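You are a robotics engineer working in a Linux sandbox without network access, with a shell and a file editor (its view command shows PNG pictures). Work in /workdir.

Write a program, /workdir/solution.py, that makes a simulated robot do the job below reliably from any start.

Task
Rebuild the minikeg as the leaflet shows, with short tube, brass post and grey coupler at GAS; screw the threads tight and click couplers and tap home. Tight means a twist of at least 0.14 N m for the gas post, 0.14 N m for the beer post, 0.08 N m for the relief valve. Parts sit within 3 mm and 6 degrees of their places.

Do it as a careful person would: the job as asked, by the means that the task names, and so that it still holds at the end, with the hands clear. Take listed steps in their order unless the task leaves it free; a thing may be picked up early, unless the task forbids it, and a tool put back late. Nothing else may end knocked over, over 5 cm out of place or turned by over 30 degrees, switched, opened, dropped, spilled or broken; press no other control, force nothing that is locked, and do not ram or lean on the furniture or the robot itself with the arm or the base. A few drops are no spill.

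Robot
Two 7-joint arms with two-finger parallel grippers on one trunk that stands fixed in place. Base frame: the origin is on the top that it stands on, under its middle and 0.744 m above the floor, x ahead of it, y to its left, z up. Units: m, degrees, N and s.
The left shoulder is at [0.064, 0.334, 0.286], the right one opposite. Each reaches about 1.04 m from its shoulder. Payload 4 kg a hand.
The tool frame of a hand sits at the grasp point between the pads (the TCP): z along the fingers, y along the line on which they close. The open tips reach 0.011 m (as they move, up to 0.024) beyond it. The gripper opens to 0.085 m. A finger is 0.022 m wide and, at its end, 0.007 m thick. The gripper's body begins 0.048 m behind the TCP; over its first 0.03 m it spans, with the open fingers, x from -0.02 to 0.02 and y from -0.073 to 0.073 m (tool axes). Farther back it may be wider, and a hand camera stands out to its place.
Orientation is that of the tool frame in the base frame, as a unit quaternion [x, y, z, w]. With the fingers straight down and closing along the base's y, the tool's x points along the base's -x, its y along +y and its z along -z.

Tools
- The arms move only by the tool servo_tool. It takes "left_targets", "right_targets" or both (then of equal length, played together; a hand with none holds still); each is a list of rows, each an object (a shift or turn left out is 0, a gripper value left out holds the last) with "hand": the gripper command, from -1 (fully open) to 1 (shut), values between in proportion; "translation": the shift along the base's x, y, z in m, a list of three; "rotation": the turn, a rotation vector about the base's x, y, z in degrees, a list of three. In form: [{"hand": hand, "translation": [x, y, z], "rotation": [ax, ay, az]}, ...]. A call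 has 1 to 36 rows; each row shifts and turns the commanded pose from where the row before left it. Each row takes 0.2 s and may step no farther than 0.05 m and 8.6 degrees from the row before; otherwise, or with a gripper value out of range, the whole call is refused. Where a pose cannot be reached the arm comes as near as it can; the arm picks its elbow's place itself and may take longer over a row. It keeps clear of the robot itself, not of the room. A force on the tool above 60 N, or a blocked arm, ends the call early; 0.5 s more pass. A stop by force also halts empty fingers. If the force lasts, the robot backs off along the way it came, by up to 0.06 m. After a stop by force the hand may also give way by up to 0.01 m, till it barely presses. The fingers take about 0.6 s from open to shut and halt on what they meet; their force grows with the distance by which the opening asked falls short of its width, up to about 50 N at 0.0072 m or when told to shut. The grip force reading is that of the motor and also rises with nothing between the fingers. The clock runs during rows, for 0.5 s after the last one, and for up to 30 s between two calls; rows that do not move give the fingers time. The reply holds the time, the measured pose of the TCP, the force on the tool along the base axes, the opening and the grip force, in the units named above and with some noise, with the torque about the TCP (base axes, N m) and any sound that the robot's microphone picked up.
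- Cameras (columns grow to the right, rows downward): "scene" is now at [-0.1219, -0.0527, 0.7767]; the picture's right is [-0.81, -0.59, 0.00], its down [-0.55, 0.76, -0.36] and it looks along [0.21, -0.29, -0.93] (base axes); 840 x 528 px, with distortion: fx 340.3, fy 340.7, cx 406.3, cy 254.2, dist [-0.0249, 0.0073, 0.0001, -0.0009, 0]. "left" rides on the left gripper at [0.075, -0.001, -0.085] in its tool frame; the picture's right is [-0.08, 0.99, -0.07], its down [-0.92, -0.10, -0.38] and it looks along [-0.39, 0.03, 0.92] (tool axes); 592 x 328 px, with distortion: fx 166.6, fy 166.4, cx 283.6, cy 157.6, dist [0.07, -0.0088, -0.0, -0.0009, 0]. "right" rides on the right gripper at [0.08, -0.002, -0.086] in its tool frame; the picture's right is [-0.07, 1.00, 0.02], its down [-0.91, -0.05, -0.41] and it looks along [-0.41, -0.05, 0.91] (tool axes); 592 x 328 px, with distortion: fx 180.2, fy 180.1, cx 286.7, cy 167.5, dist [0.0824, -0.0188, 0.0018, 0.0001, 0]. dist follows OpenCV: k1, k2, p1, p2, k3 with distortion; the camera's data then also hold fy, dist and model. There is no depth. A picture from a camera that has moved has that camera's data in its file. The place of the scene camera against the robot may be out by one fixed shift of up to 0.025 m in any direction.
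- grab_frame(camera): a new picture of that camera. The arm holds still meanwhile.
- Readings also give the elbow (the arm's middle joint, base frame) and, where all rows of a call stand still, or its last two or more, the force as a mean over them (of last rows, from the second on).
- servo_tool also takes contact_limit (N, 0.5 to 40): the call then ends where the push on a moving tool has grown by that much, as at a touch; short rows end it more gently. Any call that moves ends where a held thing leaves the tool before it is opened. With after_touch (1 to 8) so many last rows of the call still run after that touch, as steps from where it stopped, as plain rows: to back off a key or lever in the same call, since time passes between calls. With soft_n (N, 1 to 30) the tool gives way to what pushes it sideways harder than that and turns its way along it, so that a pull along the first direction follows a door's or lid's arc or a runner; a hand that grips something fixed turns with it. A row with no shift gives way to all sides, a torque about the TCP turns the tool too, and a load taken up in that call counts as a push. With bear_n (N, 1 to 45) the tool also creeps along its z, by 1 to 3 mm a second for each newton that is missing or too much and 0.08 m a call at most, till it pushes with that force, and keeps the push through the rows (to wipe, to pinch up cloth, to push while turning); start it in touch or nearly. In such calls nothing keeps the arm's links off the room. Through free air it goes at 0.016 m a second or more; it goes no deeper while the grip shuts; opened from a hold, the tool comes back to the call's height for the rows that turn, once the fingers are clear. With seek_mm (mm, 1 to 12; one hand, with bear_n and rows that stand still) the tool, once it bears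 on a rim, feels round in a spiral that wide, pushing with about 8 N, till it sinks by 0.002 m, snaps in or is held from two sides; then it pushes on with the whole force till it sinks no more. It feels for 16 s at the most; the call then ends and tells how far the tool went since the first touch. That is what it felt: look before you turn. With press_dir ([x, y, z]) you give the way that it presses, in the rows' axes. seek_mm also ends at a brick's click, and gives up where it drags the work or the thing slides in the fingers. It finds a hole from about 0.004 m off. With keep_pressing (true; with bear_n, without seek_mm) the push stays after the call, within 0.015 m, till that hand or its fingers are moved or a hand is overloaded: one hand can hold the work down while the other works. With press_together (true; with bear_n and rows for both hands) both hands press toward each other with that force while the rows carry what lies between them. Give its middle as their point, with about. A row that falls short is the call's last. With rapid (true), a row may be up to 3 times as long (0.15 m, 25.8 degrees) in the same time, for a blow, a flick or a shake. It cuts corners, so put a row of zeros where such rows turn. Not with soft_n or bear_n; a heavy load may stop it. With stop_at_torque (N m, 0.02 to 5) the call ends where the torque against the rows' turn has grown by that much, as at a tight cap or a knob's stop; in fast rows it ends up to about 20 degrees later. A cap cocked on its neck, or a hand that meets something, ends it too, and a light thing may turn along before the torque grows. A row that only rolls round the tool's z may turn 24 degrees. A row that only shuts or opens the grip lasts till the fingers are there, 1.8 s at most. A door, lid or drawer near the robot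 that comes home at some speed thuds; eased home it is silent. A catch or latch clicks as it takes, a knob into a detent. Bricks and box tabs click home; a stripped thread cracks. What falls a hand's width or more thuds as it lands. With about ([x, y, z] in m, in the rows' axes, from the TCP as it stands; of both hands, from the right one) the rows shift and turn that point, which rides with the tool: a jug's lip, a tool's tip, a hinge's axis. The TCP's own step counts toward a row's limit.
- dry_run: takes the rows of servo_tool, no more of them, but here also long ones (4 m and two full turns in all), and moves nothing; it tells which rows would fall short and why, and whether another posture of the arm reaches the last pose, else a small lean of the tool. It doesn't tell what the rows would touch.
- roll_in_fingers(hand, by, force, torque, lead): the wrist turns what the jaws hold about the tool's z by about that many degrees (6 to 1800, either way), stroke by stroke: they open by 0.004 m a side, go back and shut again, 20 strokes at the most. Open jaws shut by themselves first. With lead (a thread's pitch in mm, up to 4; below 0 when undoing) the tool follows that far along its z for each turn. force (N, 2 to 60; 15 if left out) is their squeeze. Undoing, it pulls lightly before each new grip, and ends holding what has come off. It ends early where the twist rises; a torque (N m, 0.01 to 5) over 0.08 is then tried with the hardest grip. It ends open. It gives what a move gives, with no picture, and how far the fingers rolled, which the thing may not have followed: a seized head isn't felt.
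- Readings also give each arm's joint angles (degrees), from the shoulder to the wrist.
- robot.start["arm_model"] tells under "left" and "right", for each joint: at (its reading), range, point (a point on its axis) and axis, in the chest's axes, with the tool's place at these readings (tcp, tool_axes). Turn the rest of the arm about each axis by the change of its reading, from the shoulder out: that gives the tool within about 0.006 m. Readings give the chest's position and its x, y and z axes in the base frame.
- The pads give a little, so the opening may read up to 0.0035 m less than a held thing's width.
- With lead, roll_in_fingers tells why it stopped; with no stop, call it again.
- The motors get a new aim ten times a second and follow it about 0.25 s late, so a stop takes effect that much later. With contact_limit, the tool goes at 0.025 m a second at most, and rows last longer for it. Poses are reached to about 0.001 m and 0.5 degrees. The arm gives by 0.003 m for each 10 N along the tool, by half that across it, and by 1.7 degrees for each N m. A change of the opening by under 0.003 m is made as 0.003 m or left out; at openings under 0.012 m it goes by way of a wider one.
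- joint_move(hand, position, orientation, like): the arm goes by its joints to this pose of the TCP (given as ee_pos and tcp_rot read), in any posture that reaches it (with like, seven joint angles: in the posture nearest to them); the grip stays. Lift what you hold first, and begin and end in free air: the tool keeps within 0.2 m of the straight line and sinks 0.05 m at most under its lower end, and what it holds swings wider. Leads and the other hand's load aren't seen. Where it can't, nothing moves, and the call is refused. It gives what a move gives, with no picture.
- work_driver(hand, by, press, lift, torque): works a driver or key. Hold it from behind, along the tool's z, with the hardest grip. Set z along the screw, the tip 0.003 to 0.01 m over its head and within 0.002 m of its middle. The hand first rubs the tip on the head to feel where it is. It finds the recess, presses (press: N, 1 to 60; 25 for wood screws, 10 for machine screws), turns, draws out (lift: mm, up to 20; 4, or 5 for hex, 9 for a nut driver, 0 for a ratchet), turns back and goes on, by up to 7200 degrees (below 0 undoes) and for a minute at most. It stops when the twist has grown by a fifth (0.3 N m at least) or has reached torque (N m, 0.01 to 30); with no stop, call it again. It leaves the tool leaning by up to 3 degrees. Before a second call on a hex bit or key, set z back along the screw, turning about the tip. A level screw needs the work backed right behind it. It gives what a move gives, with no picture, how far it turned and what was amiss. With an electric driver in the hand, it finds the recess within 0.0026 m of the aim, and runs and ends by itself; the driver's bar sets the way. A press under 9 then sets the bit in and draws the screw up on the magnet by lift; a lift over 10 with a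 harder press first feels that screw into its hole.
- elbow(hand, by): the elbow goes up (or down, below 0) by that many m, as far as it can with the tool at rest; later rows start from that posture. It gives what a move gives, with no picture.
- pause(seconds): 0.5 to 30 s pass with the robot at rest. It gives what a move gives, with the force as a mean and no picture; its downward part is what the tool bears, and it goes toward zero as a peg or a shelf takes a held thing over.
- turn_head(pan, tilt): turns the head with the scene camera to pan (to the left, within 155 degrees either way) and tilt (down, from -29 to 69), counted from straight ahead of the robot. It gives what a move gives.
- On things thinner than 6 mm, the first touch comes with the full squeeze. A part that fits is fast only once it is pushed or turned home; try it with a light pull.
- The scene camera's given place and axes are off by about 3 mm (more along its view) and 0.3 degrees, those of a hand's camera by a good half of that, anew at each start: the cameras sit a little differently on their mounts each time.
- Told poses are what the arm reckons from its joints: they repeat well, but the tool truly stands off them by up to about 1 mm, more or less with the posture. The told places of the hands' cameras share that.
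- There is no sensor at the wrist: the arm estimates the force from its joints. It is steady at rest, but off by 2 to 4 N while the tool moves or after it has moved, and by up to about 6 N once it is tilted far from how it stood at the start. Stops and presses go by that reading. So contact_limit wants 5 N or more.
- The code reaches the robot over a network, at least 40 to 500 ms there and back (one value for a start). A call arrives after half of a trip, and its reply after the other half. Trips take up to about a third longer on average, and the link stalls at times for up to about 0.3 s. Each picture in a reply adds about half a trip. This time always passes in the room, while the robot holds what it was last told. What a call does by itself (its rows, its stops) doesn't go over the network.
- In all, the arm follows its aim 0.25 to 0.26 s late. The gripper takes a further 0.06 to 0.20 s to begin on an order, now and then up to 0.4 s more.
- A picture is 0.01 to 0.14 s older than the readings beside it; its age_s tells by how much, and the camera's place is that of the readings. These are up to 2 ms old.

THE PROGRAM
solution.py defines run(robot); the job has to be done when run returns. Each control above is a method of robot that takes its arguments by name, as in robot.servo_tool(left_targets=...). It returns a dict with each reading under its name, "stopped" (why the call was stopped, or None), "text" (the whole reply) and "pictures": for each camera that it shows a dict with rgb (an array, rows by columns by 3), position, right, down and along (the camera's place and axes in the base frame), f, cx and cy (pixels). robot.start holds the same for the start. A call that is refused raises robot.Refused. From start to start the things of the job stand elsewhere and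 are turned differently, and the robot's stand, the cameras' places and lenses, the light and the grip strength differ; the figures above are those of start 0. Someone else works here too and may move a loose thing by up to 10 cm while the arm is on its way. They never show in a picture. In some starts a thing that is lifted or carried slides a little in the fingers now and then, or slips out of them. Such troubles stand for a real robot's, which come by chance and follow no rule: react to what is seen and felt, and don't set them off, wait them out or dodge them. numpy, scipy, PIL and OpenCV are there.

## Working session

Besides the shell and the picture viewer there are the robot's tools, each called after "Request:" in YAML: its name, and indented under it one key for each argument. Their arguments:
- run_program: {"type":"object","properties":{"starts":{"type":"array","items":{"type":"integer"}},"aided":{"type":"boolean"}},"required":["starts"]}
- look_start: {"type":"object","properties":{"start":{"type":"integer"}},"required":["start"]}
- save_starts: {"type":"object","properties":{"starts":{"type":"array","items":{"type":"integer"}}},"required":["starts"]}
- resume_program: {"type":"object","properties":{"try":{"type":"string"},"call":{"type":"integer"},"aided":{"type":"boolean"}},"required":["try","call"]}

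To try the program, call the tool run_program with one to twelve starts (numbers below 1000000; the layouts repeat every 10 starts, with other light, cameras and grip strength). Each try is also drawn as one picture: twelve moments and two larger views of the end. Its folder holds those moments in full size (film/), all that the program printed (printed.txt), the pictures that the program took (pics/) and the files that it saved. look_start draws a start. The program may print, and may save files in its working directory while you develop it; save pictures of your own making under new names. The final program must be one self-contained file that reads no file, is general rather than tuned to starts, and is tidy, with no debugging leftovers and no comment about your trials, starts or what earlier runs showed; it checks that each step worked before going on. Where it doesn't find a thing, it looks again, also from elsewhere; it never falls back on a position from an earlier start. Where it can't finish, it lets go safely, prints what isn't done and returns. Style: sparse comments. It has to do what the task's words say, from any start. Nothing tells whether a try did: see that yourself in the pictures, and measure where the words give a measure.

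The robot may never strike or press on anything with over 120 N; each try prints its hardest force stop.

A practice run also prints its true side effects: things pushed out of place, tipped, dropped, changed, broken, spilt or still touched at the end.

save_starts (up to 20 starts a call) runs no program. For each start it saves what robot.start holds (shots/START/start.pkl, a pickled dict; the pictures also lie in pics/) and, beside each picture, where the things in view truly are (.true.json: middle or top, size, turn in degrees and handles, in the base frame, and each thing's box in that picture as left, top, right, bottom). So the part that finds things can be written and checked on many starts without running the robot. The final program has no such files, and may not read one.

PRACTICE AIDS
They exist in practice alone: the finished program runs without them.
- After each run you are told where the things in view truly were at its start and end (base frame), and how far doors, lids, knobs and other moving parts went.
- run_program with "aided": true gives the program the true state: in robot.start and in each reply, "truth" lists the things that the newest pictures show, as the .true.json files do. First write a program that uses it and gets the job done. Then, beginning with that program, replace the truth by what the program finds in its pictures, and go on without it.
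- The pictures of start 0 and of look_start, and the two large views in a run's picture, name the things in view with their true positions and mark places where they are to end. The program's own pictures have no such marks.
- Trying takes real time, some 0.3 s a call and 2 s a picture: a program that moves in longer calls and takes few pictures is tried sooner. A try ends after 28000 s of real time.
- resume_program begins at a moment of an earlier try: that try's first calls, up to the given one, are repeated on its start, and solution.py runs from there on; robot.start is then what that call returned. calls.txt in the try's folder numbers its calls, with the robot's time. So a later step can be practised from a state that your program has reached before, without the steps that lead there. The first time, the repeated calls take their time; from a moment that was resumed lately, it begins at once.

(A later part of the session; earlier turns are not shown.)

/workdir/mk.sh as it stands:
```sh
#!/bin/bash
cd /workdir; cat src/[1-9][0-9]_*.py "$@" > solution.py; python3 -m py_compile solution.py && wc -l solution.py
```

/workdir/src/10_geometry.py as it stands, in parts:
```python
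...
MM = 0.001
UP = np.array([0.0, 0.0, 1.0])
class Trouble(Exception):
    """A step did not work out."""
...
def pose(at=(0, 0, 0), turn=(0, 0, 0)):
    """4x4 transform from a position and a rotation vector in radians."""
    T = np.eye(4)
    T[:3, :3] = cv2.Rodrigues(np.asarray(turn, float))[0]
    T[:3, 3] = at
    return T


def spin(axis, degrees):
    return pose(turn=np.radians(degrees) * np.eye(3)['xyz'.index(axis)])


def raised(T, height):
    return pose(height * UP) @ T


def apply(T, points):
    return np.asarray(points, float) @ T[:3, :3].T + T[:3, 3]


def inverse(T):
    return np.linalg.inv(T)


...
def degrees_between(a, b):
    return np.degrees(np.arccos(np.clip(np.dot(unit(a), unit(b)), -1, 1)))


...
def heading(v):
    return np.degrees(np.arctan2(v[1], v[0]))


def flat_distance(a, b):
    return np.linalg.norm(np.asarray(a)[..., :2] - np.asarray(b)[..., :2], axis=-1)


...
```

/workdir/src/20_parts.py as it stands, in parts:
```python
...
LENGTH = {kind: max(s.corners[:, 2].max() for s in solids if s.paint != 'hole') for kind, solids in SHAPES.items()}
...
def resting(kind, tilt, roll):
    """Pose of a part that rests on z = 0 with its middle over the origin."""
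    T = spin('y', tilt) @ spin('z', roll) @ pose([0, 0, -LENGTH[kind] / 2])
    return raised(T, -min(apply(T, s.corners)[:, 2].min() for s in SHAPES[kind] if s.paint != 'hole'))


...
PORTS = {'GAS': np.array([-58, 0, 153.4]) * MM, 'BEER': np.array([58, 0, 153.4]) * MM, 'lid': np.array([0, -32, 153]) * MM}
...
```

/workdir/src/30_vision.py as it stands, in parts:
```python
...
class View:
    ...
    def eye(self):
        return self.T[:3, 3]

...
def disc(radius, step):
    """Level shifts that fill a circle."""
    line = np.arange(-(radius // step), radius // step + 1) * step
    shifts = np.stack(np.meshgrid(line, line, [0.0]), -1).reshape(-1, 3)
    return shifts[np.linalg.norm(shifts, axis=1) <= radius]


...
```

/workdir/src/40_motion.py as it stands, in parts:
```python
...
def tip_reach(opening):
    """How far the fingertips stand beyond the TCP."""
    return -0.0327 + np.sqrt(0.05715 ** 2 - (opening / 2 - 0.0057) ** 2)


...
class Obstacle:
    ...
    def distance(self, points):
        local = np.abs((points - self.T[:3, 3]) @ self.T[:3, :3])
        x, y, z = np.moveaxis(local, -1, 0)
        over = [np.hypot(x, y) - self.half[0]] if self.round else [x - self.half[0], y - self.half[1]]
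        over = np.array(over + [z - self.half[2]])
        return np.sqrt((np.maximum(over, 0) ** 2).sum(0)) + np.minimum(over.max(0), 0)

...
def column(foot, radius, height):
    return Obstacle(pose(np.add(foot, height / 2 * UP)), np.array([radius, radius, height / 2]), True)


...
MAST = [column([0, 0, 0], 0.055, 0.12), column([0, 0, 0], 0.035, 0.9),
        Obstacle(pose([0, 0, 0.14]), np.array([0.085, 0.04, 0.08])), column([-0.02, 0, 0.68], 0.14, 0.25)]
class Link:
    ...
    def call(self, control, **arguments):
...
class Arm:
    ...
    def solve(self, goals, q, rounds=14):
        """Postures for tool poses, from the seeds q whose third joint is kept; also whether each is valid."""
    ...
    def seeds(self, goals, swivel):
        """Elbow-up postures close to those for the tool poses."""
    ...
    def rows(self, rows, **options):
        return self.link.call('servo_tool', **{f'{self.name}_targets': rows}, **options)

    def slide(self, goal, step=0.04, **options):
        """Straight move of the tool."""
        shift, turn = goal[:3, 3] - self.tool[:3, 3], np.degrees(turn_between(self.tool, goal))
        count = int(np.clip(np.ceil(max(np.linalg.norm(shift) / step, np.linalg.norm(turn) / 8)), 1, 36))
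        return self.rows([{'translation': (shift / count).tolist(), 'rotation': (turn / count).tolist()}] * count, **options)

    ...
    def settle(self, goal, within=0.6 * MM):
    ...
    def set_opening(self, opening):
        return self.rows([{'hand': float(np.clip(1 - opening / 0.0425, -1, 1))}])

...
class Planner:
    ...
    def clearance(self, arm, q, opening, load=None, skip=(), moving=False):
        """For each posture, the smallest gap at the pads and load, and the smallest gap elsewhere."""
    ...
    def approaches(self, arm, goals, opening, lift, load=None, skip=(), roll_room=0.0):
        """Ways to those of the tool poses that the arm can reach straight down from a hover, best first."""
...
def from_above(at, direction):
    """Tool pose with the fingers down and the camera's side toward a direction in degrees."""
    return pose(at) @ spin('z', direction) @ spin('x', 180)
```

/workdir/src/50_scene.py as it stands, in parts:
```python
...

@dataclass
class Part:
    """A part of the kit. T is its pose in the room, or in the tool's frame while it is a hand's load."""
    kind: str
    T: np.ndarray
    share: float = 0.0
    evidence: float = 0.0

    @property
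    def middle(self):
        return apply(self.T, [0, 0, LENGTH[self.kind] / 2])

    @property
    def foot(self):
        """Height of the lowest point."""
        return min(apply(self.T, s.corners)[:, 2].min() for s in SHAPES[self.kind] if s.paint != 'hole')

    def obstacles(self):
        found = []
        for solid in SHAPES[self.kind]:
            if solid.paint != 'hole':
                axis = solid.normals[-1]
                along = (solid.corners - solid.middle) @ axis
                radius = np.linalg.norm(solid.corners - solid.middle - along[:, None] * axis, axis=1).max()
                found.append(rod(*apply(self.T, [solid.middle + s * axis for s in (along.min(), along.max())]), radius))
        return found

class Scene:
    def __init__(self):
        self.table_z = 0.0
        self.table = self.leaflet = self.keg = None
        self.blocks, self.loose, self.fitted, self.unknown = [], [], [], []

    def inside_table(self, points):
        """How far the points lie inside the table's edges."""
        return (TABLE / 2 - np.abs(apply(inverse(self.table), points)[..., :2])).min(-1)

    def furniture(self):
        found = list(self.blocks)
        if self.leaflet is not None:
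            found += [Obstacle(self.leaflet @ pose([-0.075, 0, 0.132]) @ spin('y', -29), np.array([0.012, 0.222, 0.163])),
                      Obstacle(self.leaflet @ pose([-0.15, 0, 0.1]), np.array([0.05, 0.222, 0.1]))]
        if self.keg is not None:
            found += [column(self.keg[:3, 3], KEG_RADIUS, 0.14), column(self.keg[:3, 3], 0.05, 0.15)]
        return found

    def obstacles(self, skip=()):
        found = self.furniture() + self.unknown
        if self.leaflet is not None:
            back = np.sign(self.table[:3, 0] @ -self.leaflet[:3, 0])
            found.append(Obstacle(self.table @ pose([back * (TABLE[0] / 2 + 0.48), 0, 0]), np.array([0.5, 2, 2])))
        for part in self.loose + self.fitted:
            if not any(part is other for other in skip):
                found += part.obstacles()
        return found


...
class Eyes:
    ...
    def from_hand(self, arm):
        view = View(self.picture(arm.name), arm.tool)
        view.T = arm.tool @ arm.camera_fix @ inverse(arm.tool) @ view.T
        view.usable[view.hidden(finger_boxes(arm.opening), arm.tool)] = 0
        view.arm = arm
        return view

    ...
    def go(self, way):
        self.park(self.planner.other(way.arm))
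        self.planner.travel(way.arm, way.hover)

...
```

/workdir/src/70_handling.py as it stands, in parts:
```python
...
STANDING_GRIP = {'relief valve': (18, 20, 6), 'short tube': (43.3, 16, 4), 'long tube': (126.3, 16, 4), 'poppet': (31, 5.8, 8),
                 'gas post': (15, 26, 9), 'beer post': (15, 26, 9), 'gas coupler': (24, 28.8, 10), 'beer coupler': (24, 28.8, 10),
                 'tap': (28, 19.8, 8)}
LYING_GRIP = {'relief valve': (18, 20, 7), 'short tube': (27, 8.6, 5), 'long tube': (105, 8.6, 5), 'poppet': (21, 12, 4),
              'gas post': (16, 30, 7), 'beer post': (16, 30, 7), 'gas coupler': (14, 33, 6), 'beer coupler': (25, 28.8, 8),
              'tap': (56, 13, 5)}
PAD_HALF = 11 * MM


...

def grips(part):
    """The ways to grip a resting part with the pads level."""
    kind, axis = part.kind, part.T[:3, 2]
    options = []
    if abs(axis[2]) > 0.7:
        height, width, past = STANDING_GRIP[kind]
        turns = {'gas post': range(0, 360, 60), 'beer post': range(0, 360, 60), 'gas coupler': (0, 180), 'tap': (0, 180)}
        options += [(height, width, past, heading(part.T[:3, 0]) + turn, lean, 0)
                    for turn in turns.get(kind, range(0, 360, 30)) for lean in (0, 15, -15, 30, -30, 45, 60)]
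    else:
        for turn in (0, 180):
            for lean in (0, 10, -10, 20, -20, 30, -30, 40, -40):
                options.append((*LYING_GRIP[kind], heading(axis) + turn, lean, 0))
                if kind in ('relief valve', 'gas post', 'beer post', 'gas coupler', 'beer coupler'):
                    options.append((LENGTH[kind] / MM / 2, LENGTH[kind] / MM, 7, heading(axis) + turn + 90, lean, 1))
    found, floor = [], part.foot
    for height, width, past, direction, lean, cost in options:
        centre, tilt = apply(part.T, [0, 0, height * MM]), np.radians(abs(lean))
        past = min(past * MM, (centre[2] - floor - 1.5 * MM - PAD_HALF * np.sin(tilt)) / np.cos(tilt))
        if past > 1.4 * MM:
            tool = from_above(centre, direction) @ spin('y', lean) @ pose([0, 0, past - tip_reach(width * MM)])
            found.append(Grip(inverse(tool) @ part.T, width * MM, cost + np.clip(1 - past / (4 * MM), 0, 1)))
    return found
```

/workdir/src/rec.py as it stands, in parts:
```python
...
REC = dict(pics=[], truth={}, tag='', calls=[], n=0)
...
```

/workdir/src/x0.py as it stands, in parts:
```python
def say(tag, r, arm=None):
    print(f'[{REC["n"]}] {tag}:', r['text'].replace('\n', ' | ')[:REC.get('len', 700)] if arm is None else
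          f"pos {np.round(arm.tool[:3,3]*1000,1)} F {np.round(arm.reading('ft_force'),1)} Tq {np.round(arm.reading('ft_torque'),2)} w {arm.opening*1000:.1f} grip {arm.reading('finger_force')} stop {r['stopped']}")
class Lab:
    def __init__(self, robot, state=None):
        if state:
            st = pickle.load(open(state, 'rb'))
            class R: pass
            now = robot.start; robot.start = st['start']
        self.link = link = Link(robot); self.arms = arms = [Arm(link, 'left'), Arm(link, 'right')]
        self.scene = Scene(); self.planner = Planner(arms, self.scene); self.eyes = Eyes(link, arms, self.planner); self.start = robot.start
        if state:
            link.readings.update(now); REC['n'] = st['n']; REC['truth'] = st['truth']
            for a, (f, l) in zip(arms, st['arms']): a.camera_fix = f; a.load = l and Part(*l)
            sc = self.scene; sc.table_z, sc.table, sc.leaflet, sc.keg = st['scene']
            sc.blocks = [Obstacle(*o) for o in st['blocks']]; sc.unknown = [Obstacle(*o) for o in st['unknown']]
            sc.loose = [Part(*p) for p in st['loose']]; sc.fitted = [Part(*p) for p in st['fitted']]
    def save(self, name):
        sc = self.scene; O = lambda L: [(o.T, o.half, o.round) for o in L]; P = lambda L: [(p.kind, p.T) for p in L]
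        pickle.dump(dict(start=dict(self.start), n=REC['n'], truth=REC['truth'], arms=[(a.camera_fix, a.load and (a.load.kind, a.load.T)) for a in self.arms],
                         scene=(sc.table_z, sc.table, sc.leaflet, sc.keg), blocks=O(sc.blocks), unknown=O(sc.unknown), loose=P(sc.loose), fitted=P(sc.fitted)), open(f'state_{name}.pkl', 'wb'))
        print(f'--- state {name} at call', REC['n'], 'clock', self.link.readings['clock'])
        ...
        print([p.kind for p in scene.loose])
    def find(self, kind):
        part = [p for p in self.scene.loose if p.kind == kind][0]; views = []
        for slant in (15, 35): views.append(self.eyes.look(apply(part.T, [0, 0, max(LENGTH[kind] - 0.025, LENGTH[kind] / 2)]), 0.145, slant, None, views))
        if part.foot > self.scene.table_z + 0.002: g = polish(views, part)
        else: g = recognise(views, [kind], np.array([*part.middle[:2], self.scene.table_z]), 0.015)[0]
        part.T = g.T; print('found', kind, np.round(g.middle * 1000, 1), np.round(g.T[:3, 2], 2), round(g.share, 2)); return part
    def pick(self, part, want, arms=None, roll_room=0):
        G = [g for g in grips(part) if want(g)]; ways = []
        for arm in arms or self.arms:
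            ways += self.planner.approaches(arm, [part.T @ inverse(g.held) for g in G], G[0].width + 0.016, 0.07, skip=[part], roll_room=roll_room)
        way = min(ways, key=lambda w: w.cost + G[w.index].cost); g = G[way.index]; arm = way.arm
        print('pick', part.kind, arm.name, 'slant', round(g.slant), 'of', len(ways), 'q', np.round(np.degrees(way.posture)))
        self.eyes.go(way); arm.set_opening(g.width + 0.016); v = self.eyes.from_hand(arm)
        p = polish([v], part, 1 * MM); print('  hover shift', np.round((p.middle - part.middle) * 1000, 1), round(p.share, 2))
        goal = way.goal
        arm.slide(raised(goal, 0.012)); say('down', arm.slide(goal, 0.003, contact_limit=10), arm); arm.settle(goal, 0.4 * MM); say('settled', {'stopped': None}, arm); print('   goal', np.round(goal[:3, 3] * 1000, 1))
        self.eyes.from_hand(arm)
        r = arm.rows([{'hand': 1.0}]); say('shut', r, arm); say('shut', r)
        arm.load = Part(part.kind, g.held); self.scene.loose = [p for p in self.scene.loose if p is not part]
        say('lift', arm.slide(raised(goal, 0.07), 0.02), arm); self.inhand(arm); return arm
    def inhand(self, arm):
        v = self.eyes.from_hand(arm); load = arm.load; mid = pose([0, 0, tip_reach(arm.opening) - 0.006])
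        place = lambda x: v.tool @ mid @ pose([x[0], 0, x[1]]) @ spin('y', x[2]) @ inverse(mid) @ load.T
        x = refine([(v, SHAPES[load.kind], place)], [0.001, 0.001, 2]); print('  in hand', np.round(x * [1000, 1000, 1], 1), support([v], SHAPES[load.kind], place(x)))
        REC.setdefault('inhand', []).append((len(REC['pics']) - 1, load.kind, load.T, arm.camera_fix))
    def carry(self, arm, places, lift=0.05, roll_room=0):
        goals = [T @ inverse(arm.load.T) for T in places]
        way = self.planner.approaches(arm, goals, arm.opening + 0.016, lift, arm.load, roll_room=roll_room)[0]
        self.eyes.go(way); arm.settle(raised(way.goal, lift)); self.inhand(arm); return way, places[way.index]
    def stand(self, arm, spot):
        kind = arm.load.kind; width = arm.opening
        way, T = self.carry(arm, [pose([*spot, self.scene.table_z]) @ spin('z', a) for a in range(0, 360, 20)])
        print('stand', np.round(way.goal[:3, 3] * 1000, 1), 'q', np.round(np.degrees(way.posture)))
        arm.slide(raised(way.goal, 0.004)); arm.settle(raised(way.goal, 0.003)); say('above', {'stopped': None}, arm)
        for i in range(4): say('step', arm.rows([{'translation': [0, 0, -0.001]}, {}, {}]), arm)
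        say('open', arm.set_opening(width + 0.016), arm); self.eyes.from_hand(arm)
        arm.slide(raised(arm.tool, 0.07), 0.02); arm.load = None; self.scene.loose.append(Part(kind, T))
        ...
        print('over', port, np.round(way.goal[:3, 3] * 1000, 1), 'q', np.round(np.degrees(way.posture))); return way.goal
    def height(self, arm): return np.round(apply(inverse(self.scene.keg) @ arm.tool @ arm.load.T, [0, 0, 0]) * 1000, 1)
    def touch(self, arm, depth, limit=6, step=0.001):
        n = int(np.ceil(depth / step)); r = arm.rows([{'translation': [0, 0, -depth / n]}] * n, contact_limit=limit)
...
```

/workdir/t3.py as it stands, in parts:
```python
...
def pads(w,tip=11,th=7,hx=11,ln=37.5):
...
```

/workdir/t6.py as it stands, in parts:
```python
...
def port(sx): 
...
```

Request:
run_program:
  starts: [26]
  aided: true

```text
start 26: the program crashed; ended at 72 s after 37 calls; force stops 0; side effects: none; picture: runs/008_start26/film.png
truly, at the start (base frame, m): party minikeg middle [0.236, -0.266, 0.073], turned 98.0 degrees; short dip tube middle [0.326, -0.634, 0.017], turned 37.0 degrees; poppet middle [0.448, -0.34, 0.016], turned -17.0 degrees; long dip tube middle [0.171, -0.073, 0.063], turned 169.0 degrees; poppet middle [0.207, -0.022, 0.049], turned -140.0 degrees; gas post middle [0.329, -0.144, 0.008], turned -35.0 degrees; gas coupler middle [0.337, -0.425, 0.008], turned 16.0 degrees; beer post middle [0.418, 0.005, 0.008], turned -36.0 degrees; beer coupler middle [0.368, -0.556, 0.011], turned 72.0 degrees; relief valve middle [0.365, -0.502, 0.005], turned -27.0 degrees; keg tap middle [0.259, 0.017, 0.057], turned 55.0 degrees; low oak block middle [0.254, -0.574, 0.005], turned 87.0 degrees; high oak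 block middle [0.207, -0.022, 0.015], turned 55.0 degrees
truly, at the end (base frame, m): party minikeg middle [0.236, -0.266, 0.073], turned 98.0 degrees; short dip tube middle [0.326, -0.634, 0.017], turned 37.0 degrees; poppet middle [0.448, -0.34, 0.016], turned -17.0 degrees; long dip tube middle [0.171, -0.073, 0.063], turned 169.0 degrees; poppet middle [0.207, -0.022, 0.049], turned -140.0 degrees; gas post middle [0.329, -0.144, 0.008], turned -35.0 degrees; gas coupler middle [0.337, -0.425, 0.008], turned 16.0 degrees; beer post middle [0.418, 0.005, 0.008], turned -36.0 degrees; beer coupler middle [0.368, -0.556, 0.011], turned 72.0 degrees; relief valve middle [0.365, -0.502, 0.005], turned -27.0 degrees; keg tap middle [0.259, 0.017, 0.057], turned 55.0 degrees; low oak block middle [0.254, -0.574, 0.005], turned 87.0 degrees; leaflet middle [-0.052, -0.628, 0.128], turned 90.0 degrees
calib [ 0.9 -0.3  0.4] -0.46 [ 1.2 -1.4  0.3] [ 0.7  1.7 -0.4]
['short tube', 'poppet', 'long tube', 'poppet', 'gas post', 'gas coupler', 'beer post', 'beer coupler', 'relief valve', 'tap']
--- state setup at call 31 clock 63.2
found relief valve [ 365.2 -503.     5.3] [-0.88  0.48  0.  ] 0.64
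Traceback (most recent call last):
  File "solution.py", line 1139, in run
    try: main(robot)
         ~~~~^^^^^^^
  File "solution.py", line 1144, in main
    arm = L.pick(part, lambda g: 55 < g.slant < 75 and g.width < 0.025, [L.arms[1]])
  File "solution.py", line 1104, in pick
    way = min(ways, key=lambda w: w.cost + G[w.index].cost); g = G[way.index]; arm = way.arm
ValueError: min() iterable argument is empty
```

```bash
cd /workdir && cat > t11.py <<'E'
from dev import *
exec(open('src/rec.py').read()); exec(open('src/x0.py').read())
class FR: start={}; Refused=KeyError
L=Lab(FR(),'runs/008_start26/state_setup.pkl')
part=[p for p in L.scene.loose if p.kind=='relief valve'][0]
part.T=pose([.3652,-.503,L.scene.table_z])@spin('z',heading([-.88,.48]))@resting('relief valve',90,0)
G=grips(part); arm=L.arms[1]
goals=np.array([part.T@inverse(g.held) for g in G])
q,ok=arm.solve(goals,arm.seeds(goals,np.zeros(len(G))))
f,w=L.planner.clearance(arm,q,.036,None,[part])
for g,a,b,c,d in zip(G,q,ok,f,w): print(round(g.slant),g.width,np.degrees(a).round(),b,round(c*1000,1),round(d*1000,1))
E
python3 t11.py
```

```text
90 0.02 [ -30.   35.    0.  125.   -0.   19. -179.] False 4.6 9.7
90 0.029 [-30.  36.   0. 125.  -0.  20. -89.] True 4.1 18.3
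100 0.02 [ -30.   39.    0.  115.    0.   36. -179.] False 3.8 7.2
90 0.029 [ -21.   37.    0.  124.   26.   23. -123.] True 3.3 23.4
80 0.02 [ -30.   34.    0.  136.  -18.    1. -161.] True 3.8 12.9
90 0.029 [-39.  37.   0. 124. -26.  23. -56.] True 3.3 13.3
110 0.02 [ -29.   45.    0.  104.    0.   51. -179.] False 4.2 5.2
90 0.029 [ -12.   39.    0.  122.   40.   31. -143.] True 3.7 17.4
70 0.02 [ -30.   35.    0.  146. -179.   22.    0.] False 4.2 10.9
90 0.029 [-47.  39.   0. 122. -38.  32. -36.] True 3.7 8.7
120 0.02 [ -29.   52.    0.   93.    0.   66. -179.] False 4.3 3.3
90 0.029 [  -4.   44.    0.  119.   45.   40. -155.] True 3.9 8.6
60 0.02 [ -31.   45.    0.  157. -179.   51.    1.] False 4.3 6.2
90 0.029 [-55.  44.   0. 118. -43.  41. -25.] True 3.9 2.4
130 0.02 [ -29.   59.    0.   81.    0.   79. -180.] False 4.3 -1.5
90 0.029 [   2.   49.    0.  114.   46.   50. -161.] True 3.9 -1.6
50 0.02 [ -31.   68.    0.  166. -178.   95.    2.] False 4.3 -1.3
90 0.029 [-61.  49.   0. 113. -45.  51. -19.] True 3.9 -10.2
90 0.02 [-30.  35.   0. 125.  -0.  19.   1.] True 4.6 9.7
90 0.029 [-30.  36.   0. 125.  -0.  20.  91.] True 4.1 18.3
80 0.02 [-30.  34.   0. 136. -18.   1.  19.] True 3.8 12.9
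90 0.029 [-39.  37.   0. 124. -26.  23. 124.] True 3.3 13.3
100 0.02 [-30.  39.   0. 115.   0.  36.   1.] True 3.8 7.2
90 0.029 [-21.  37.   0. 124.  26.  23.  57.] True 3.3 23.4
70 0.02 [ -30.   35.    0.  146. -179.   22. -180.] False 4.2 10.9
90 0.029 [-47.  39.   0. 122. -38.  32. 144.] True 3.7 8.7
110 0.02 [-29.  45.   0. 104.   0.  51.   1.] True 4.2 5.2
90 0.029 [-12.  39.   0. 122.  40.  31.  37.] True 3.7 17.4
60 0.02 [ -31.   45.    0.  157. -179.   51. -179.] False 4.3 6.2
90 0.029 [-55.  44.   0. 118. -43.  41. 155.] True 3.9 3.4
120 0.02 [-29.  52.   0.  93.   0.  66.   1.] True 4.3 3.3
90 0.029 [ -4.  44.   0. 119.  45.  40.  25.] True 3.9 8.6
50 0.02 [ -31.   69.    0.  166. -178.   95. -178.] False 4.3 -1.3
90 0.029 [-61.  49.   0. 113. -45.  51. 161.] True 3.9 -2.6
130 0.02 [-29.  59.   0.  81.   0.  79.   0.] True 4.3 -1.5
90 0.029 [  2.  49.   0. 114.  46.  50.  19.] True 3.9 -1.6
```

```bash
cd /workdir && python3 - <<'E'
s=open('src/70_handling.py').read()
a=s.index('def grips(part)')
s=s[:a]+'''def grips(part):
    """The ways to grip a resting part with the pads level."""
    kind, axis, length = part.kind, part.T[:3, 2], LENGTH[part.kind] / MM
    options = []
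    if abs(axis[2]) > 0.7:
        band, leans = STANDING_GRIP[kind], (0, 15, -15, 30, -30, 45, 60)
        if axis[2] < 0:
            band, leans = (min(band[0], length - 15), 8.6 if 'tube' in kind else band[1], 2), (60, 70)
        turns = (0, 180) if kind in SPOUTED else range(0, 360, 60 if 'post' in kind else 30)
        options += [(*band, heading(part.T[:3, 0]) + turn, lean, abs(lean) / 40) for turn in turns for lean in leans]
    else:
        for turn in (0, 180):
            for lean in (0, 10, -10, 20, -20, 30, -30, 40, -40):
                options.append((*LYING_GRIP[kind], heading(axis) + turn, lean, 0))
                if kind not in DROPPED_IN + ('tap',):
                    options.append((length / 2, length, 7, heading(axis) + turn + 90, lean, 1))
    found, floor = [], part.foot
    for height, width, past, direction, lean, cost in options:
        centre, tilt = apply(part.T, [0, 0, height * MM]), np.radians(abs(lean))
        past = min(past * MM, (centre[2] - floor - 1.5 * MM - PAD_HALF * np.sin(tilt)) / np.cos(tilt))
        if past > 1.4 * MM:
            tool = from_above(centre, direction) @ spin('y', lean) @ pose([0, 0, past - tip_reach(width * MM)])
            found.append(Grip(kind, inverse(tool) @ part.T, width * MM, cost + np.clip(1 - past / (4 * MM), 0, 1)))
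    return found


def laid_down(grip):
    """The part's orientation once the hand has tipped it on to its side."""
    axis = grip.T[:3, 2]
    leans = (np.degrees(np.arctan2(axis[2], axis[0])) + 90) % 180 - 90
    return from_above([0, 0, 0], 0) @ spin('y', leans) @ grip.T


@dataclass
class Move:
    """A way to pick a part up, and the poses in which it may be set down; none if it goes to the keg."""
    way: Approach
    grip: Grip
    places: list = None


class Tactics:
    """Chooses the arm, the grip and, where needed, a place on the table to change the grip."""

    def __init__(self, planner):
        self.planner, self.arms, self.scene = planner, planner.arms, planner.scene

    def pickups(self, part):
        options = grips(part)
        moves = []
        for width in {grip.width for grip in options}:
            alike = [grip for grip in options if grip.width == width]
            for arm in self.arms:
                ways = self.planner.approaches(arm, [part.T @ inverse(g.T) for g in alike], width + SLACK, HOVER, skip=[part])
                moves += [Move(way, alike[way.index]) for way in ways]
        return sorted(moves, key=lambda move: move.way.cost + move.grip.cost)

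    def setdowns(self, arm, grip, places, skip=()):
        goals = [T @ inverse(grip.T) for T in places]
        return self.planner.approaches(arm, goals, grip.width + SLACK, HOVER, grip, skip) if goals else []

    def fittings(self, arm, grip, seat):
        """Ways to bring a held part to its seat."""
        if grip.slant > (95 if grip.kind in DROPPED_IN else 1) or abs(grip.T[1, 2]) > 0.3:
            return []
        depth = min(seat.depth, grip.free_length() - 1.5 * MM) if grip.kind in DROPPED_IN else seat.depth
        turns = [0] if grip.kind in SPOUTED else range(0, 360, 15)
        goals = [raised(seat.mouth(self.scene), -depth) @ spin('z', turn) @ inverse(grip.T) for turn in turns]
        return self.planner.approaches(arm, goals, grip.width + SLACK, depth + 0.03, grip, self.scene.below(seat))

    def spots(self, part, count=8):
        """Clear places on the table, the roomiest first."""
        points = apply(self.scene.table, disc(0.7, 0.025))
        points = points[self.scene.inside_table(points) > 0.08]
        points[:, 2] = self.scene.table_z
        things = self.scene.obstacles([part]) + MAST + [column(arm.base, 0.2, 0.3) for arm in self.arms]
        room = np.min([o.distance(points + 0.02 * UP) for o in things], axis=0)
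        reach = np.array([flat_distance(points, arm.base) for arm in self.arms])
        worth = np.minimum(room, 0.1) - 0.15 * np.abs(reach - 0.45).mean(0) - 0.03 * flat_distance(points, part.middle)
        chosen = []
        for point in points[room > 0.045][np.argsort(-worth[room > 0.045])]:
            if len(chosen) < count and all(flat_distance(point, other) > 0.09 for other in chosen):
                chosen.append(point)
        return chosen

    def choose(self, part, seat):
        moves = self.pickups(part)
        direct = [(move, self.fittings(move.way.arm, move.grip, seat)) for move in moves if move.grip.slant < 1][:8]
        direct = [(move.way.cost + move.grip.cost + ways[0].cost, move) for move, ways in direct if ways]
        if direct:
            return min(direct, key=lambda option: option[0])[1]
        for move in moves:
            if move.grip.slant >= 1 and self.fittings(move.way.arm, move.grip, seat):
                return move
        spots = self.spots(part)
        for places, slants in ((self.standing_places(part, spots, seat), (0, 76)), (None, (0, 180))):
            for move in moves:
                if slants[0] <= move.grip.slant <= slants[1]:
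                    move.places = self.lying_places(part, move.grip, spots) if places is None else places
                    if self.setdowns(move.way.arm, move.grip, move.places, [part]):
                        return move
        raise Trouble(f'no way to pick up the {part.kind}')

    def standing_places(self, part, spots, seat):
        """Upright poses from which a hand can take the part straight to its seat."""
        upright = [grip for grip in grips(Part(part.kind, np.eye(4))) if grip.slant < 1]
        finishers = [arm for arm in self.arms if any(self.fittings(arm, grip, seat) for grip in upright[::len(upright) // 2])]
        places = [pose(spot) @ spin('z', turn) for spot in spots for turn in range(0, 360, 30)]
        good = {way.index for arm in finishers for way in self.setdowns(arm, upright[0], places, [part])}
        return [places[i] for i in sorted(good)]

    def lying_places(self, part, grip, spots):
        """Poses on the table from which the part can be stood up."""
        if part.T[2, 2] > 0.7:
            return []
        lying = Part(part.kind, part.T if part.T[2, 2] > -0.7 else laid_down(grip))
        lying = Part(part.kind, pose([*-lying.middle[:2], -lying.foot]) @ lying.T)
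        places = [pose(spot) @ spin('z', turn) @ lying.T for spot in spots for turn in range(0, 360, 30)]
        wanted = 90 if part.kind in DROPPED_IN else 65
        next_grips = sorted(grips(lying), key=lambda g: abs(g.slant - wanted) + 10 * g.cost)[:2]
        good = {way.index for arm in self.arms for g in next_grips for way in self.setdowns(arm, g, places, [part])}
        return [places[i] for i in sorted(good)]
'''
s=s.replace('''PAD_HALF = 11 * MM
''','''DROPPED_IN, SPOUTED = ('short tube', 'long tube', 'poppet'), ('gas coupler', 'tap')
PAD_HALF, SLACK, HOVER = 11 * MM, 14 * MM, 0.07
''')
a=s.index('@dataclass\nclass Grip'); b=s.index('def grips(')
s=s[:a]+'''@dataclass
class Grip:
    """A way to hold a part: the part's pose in the tool's frame, and the width between the pads."""
    kind: str
    T: np.ndarray
    width: float
    cost: float = 0.0

    @property
    def slant(self):
        """Degrees between the hand and the part's axis; zero from straight above its top."""
        return degrees_between(self.T[:3, 2], -UP)

    def free_length(self):
        """How far the part's foot stands out below the fingertips."""
        return apply(inverse(self.T), [[x, 0, tip_reach(self.width)] for x in (-PAD_HALF, PAD_HALF)])[:, 2].min()


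'''+s[b:]
open('src/70_handling.py','w').write(s)
s=open('src/50_scene.py').read()
s=s.replace('''class Scene:
''','''@dataclass
class Seat:
    """Where a part goes: the height of its foot in the keg's frame as it meets the seat and when it is home (mm), and its turn."""
    kind: str
    port: str
    meets: float
    home: float
    turn: float = 0.0

    @property
    def depth(self):
        return (self.meets - self.home) * MM

    def mouth(self, scene):
        return scene.keg @ pose([*PORTS[self.port][:2], self.meets * MM]) @ spin('z', self.turn)


STEPS = [Seat('relief valve', 'lid', 153, 145), Seat('short tube', 'GAS', 153.4, 110.7), Seat('long tube', 'BEER', 153.4, 27.7),
         Seat('poppet', 'GAS', 154.7, 147.2), Seat('poppet', 'BEER', 154.7, 147.2),
         Seat('gas post', 'GAS', 189, 143), Seat('beer post', 'BEER', 189, 143),
         Seat('gas coupler', 'GAS', 191, 173, 90), Seat('beer coupler', 'BEER', 191, 173), Seat('tap', 'BEER', 215, 200, -90)]


class Scene:
''')
s=s.replace('''    def furniture(self):''','''    def below(self, seat):
        """The parts already fitted at a seat's port."""
        return [part for part in self.fitted if flat_distance(part.middle, seat.mouth(self)[:3, 3]) < 0.02]

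    def furniture(self):''')
open('src/50_scene.py','w').write(s)

s=open('src/x0.py').read()
a=s.index('    def pick('); b=s.index("        self.eyes.go(way); arm.set_opening(g.width")
s=s[:a]+'''    def fetch(self, kind, seat):
        """pick until held for the seat"""
        part = None
        for i in range(4):
            part = self.find(kind, part); t0 = _time.time(); move = self.tactics.choose(part, seat); print('  choose %.1fs' % (_time.time() - t0), move.places and len(move.places))
            arm = self.pick(part, move)
            if move.places is None: return arm
            part = self.stand(arm, move.places)
    def pick(self, part, move):
        way, g = move.way, move.grip; arm = way.arm
        print('pick', part.kind, arm.name, 'slant', round(g.slant), 'q', np.round(np.degrees(way.posture)))
'''+s[b:]
s=s.replace("arm.load = Part(part.kind, g.held)","arm.load = g").replace("g.width + 0.016","g.width + SLACK")
s=s.replace("a.load = l and Part(*l)","a.load = l and Grip(*l)").replace("(a.load.kind, a.load.T))","(a.load.kind, a.load.T, a.load.width))")
s=s.replace("; self.start = robot.start","; self.start = robot.start; self.tactics = Tactics(self.planner)")
s=s.replace("""    def find(self, kind):
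        part = [p for p in self.scene.loose if p.kind == kind][0]; views = []""","""    def find(self, kind, part=None):
        part = part or [p for p in self.scene.loose if p.kind == kind][0]; views = []""")
a=s.index('    def carry('); b=s.index("    def height(")
s=s[:a]+'''    def stand(self, arm, places):
        kind = arm.load.kind; width = arm.load.width
        way = self.tactics.setdowns(arm, arm.load, places)[0]; T = places[way.index]
        self.eyes.go(way); arm.settle(raised(way.goal, HOVER)); self.inhand(arm)
        print('stand', np.round(way.goal[:3, 3] * 1000, 1), 'q', np.round(np.degrees(way.posture)))
        arm.slide(raised(way.goal, 0.004)); arm.settle(raised(way.goal, 0.003)); say('above', {'stopped': None}, arm)
        for i in range(4): say('step', arm.rows([{'translation': [0, 0, -0.001]}, {}, {}]), arm)
        say('open', arm.set_opening(width + SLACK), arm); self.eyes.from_hand(arm)
        arm.slide(raised(arm.tool, 0.07), 0.02); arm.load = None; part = Part(kind, T); self.scene.loose.append(part); return part
    def over(self, arm, seat, gap=0.004):
        way = self.tactics.fittings(arm, arm.load, seat)[0]; self.eyes.go(way)
        T = way.goal @ arm.load.T; goal = raised(way.goal, seat.mouth(self.scene)[2, 3] - T[2, 3])
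        arm.settle(raised(goal, 0.03)); self.inhand(arm); print('over', seat.port, np.round(goal[:3, 3] * 1000, 1), 'q', np.round(np.degrees(way.posture)))
        arm.settle(raised(goal, gap), 0.3 * MM); self.eyes.from_hand(arm); print('   foot in keg', self.height(arm)); return goal
    def leave(self, arm, seat):
        arm.set_opening(arm.load.width + SLACK); self.eyes.from_hand(arm); arm.slide(raised(arm.tool, 0.07), 0.02); arm.load = None; r = self.eyes.from_hand(arm)
        self.scene.fitted.append(Part(seat.kind, raised(seat.mouth(self.scene), -seat.depth)))
'''+s[b:]
open('src/x0.py','w').write(s)
E
cat > src/x1.py <<'E'
def main(robot):
    L = Lab(robot, '/workdir/runs/008_start26/state_setup.pkl'); seat = STEPS[0]
    L.scene.table = pose([0.12, -0.27, 0])
    arm = L.fetch('relief valve', seat)
    L.over(arm, seat); L.save('valve_over')
    r = L.touch(arm, 0.014); say('text', r); L.eyes.from_hand(arm); L.save('valve_in')
    r = L.link.call('roll_in_fingers', hand=arm.name, by=1080, torque=0.12, lead=1.0); say('roll', r, arm); REC['len'] = 2000; say('roll', r); print([k for k in r]); print(L.height(arm))
    L.leave(arm, seat); L.save('valve_done')
E
cat > t11.py <<'E'
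from dev import *
import time
exec(open('src/rec.py').read()); exec(open('src/x0.py').read())
class FR: start={}; Refused=KeyError
L=Lab(FR(),'runs/008_start26/state_setup.pkl'); L.scene.table = pose([0.12, -0.27, 0])
part=[p for p in L.scene.loose if p.kind=='relief valve'][0]
part.T=pose([.3652,-.503,L.scene.table_z])@spin('z',heading([-.88,.48]))@resting('relief valve',90,0)
print(np.array(L.tactics.spots(part)))
for i in range(4):
    t=time.time(); m=L.tactics.choose(part,STEPS[0]); print(m.way.arm.name,m.grip.slant,m.places and len(m.places),time.time()-t)
    if m.places is None: break
    w=L.tactics.setdowns(m.way.arm,m.grip,m.places,[part])[0]; part.T=m.places[w.index]; print(part.middle,part.T[:3,2],np.degrees(w.posture))
E
python3 t11.py; ./mk.sh src/rec.py src/x0.py src/x1.py; tail -8 runs/008_start26/calls.txt
```

```text
[[ 0.4   0.13 -0.  ]
 [ 0.32  0.18 -0.  ]
 [ 0.4   0.23 -0.  ]
 [-0.13  0.1  -0.  ]
 [-0.13 -0.1  -0.  ]
 [-0.16  0.01 -0.  ]
 [ 0.32 -0.05 -0.  ]
 [ 0.4   0.33 -0.  ]]
right 90.00000000000001 65 1.0607800483703613
[0.4  0.13 0.01] [-1.   -0.02  0.  ] [  57.02   58.22    0.     66.8     6.29   63.4  -148.86]
right 59.99999999999999 73 0.8360800743103027
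[0.4  0.33 0.01] [0. 0. 1.] [  80.32   65.62    0.     87.66  111.98   45.95 -151.22]
left 0.0 None 0.6058824062347412
1287 solution.py
30 63.2 s joint_move
31 63.4 s grab_frame
32 65.9 s joint_move
33 68.0 s joint_move
34 69.5 s joint_move
35 69.7 s grab_frame
36 72.1 s joint_move
37 72.2 s grab_frame
```

```bash
cd /workdir && sed -i 's/points = points\[self.scene.inside_table(points) > 0.08\]/points = points[(self.scene.inside_table(points) > 0.08) \& (points[:, 0] > 0.1)]/' src/70_handling.py && ./mk.sh src/rec.py src/x0.py src/x1.py
```

```text
1287 solution.py
```

Request:
resume_program:
  try: "008_start26"
  call: 31
  aided: true

```text
start 26: the program ran to its end; ended at 268 s after 111 calls; force stops 0; side effects: none; picture: runs/009_start26/film.png
truly, at the start (base frame, m): party minikeg middle [0.236, -0.266, 0.073], turned 98.0 degrees; short dip tube middle [0.326, -0.634, 0.017], turned 37.0 degrees; poppet middle [0.448, -0.34, 0.016], turned -17.0 degrees; long dip tube middle [0.171, -0.073, 0.063], turned 169.0 degrees; poppet middle [0.207, -0.022, 0.049], turned -140.0 degrees; gas post middle [0.329, -0.144, 0.008], turned -35.0 degrees; gas coupler middle [0.337, -0.425, 0.008], turned 16.0 degrees; beer post middle [0.418, 0.005, 0.008], turned -36.0 degrees; beer coupler middle [0.368, -0.556, 0.011], turned 72.0 degrees; relief valve middle [0.365, -0.502, 0.005], turned -27.0 degrees; keg tap middle [0.259, 0.017, 0.057], turned 55.0 degrees; low oak block middle [0.254, -0.574, 0.005], turned 87.0 degrees; high oak block middle [0.207, -0.022, 0.015], turned 55.0 degrees
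truly, at the end (base frame, m): party minikeg middle [0.237, -0.266, 0.073], turned 98.0 degrees; short dip tube middle [0.326, -0.634, 0.017], turned 37.0 degrees; poppet middle [0.448, -0.34, 0.016], turned -17.0 degrees; long dip tube middle [0.171, -0.073, 0.063], turned 169.0 degrees; poppet middle [0.207, -0.022, 0.049], turned -140.0 degrees; gas post middle [0.329, -0.144, 0.008], turned -35.0 degrees; gas coupler middle [0.337, -0.425, 0.008], turned 16.0 degrees; beer post middle [0.418, 0.005, 0.008], turned -36.0 degrees; beer coupler middle [0.368, -0.556, 0.011], turned 72.0 degrees; relief valve middle [0.268, -0.262, 0.157], turned 177.0 degrees; keg tap middle [0.259, 0.017, 0.057], turned 55.0 degrees; high oak block middle [0.207, -0.022, 0.015], turned 55.0 degrees; low oak block middle [0.254, -0.574, 0.005], turned 87.0 degrees
topped in row 8 (right hand): the force on the tool changed by as much as was asked; the commanded pose now lies on the row's line, as far along as the tool got
   foot in keg [  0.4 -32.1 150.4]
[136] text: clock: 194.2 | left_ee_pos: [0.2299, 0.6201, 0.3601] | left_tcp_rot: [-0.002, 1.0, 0.0, 0.001] | left_ft_force: [-0.2, -1.4, 0.0] | left_ft_torque: [0.21, -0.03, -0.08] | left_gripper_width: 0.0851 | left_finger_force: 0.1 | left_joint angles: [-53.3, 3.0, 7.1, 93.6, -0.5, 83.3, -119.7] | left_elbow: [0.069, 0.352, 0.7058] | right_ee_pos: [0.2687, -0.2619, 0.182] | right_tcp_rot: [-0.553, 0.833, 0.003, 0.001] | right_ft_force: [1.5, 1.2, 1.1] | right_ft_torque: [-0.16, 0.27, 0.07] | right_gripper_width: 0.0199 | right_finger_force: 40.8 | right_joint angles: [13.2, -1.3, -3.9, 134.4, -0.6, 46.8, -129.6] | right_elbow: [0.051, -0.3378, 0.7062] | right joints allow a turn about the tool's z of
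--- state valve_in at call 137 clock 194.2
[138] roll: pos [ 268.8 -261.6  178.3] F [0.9 1.6 0.6] Tq [-0.3   0.1   0.05] w 29.3 grip 0.0 stop None
[138] roll: clock: 264.7 | left_ee_pos: [0.2299, 0.6201, 0.3601] | left_tcp_rot: [-0.002, 1.0, 0.0, 0.001] | left_ft_force: [-0.1, -1.3, -0.2] | left_mean force: [-0.13, -1.28, -0.18] | left_ft_torque: [0.19, -0.01, -0.09] | left_gripper_width: 0.0851 | left_finger_force: 0.0 | left_joint angles: [-53.3, 3.0, 7.1, 93.6, -0.5, 83.3, -119.7] | left_elbow: [0.069, 0.352, 0.7058] | right_ee_pos: [0.2688, -0.2616, 0.1783] | right_tcp_rot: [-0.399, 0.917, -0.008, 0.003] | right_ft_force: [0.9, 1.6, 0.6] | right_mean force: [0.97, 1.62, 0.64] | right_ft_torque: [-0.3, 0.1, 0.05] | right_gripper_width: 0.0293 | right_finger_force: 0.0 | right_joint angles: [6.7, -0.9, -12.2, 134.9, 1.0, 45.5, -152.4] | right_elbow: [0.053, -0.336, 0.707] | chest position: [-0.0001, 0.0, 0.2858] | chest axes: [[1.0, 0.0, 0.0], [0.0, 1.0, 0.0], [0.0, 0.0, 1.0]] | head pan, tilt: [-0.1, 66.1] | fingers rolled: 920.0 | strokes: 6
['stopped', 'text', 'clock', 'left_ee_pos', 'left_tcp_rot', 'left_ft_force', 'left_mean force', 'left_ft_torque', 'left_gripper_width', 'left_finger_force', 'left_joint angles', 'left_elbow', 'right_ee_pos', 'right_tcp_rot', 'right_ft_force', 'right_mean force', 'right_ft_torque', 'right_gripper_width', 'right_finger_force', 'right_joint angles', 'right_elbow', 'chest position', 'chest axes', 'head pan, tilt', 'fingers rolled', 'strokes', 'truth', 'pictures']
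[  0.  -32.6 146.7]
--- state valve_done at call 142 clock 267.6
```

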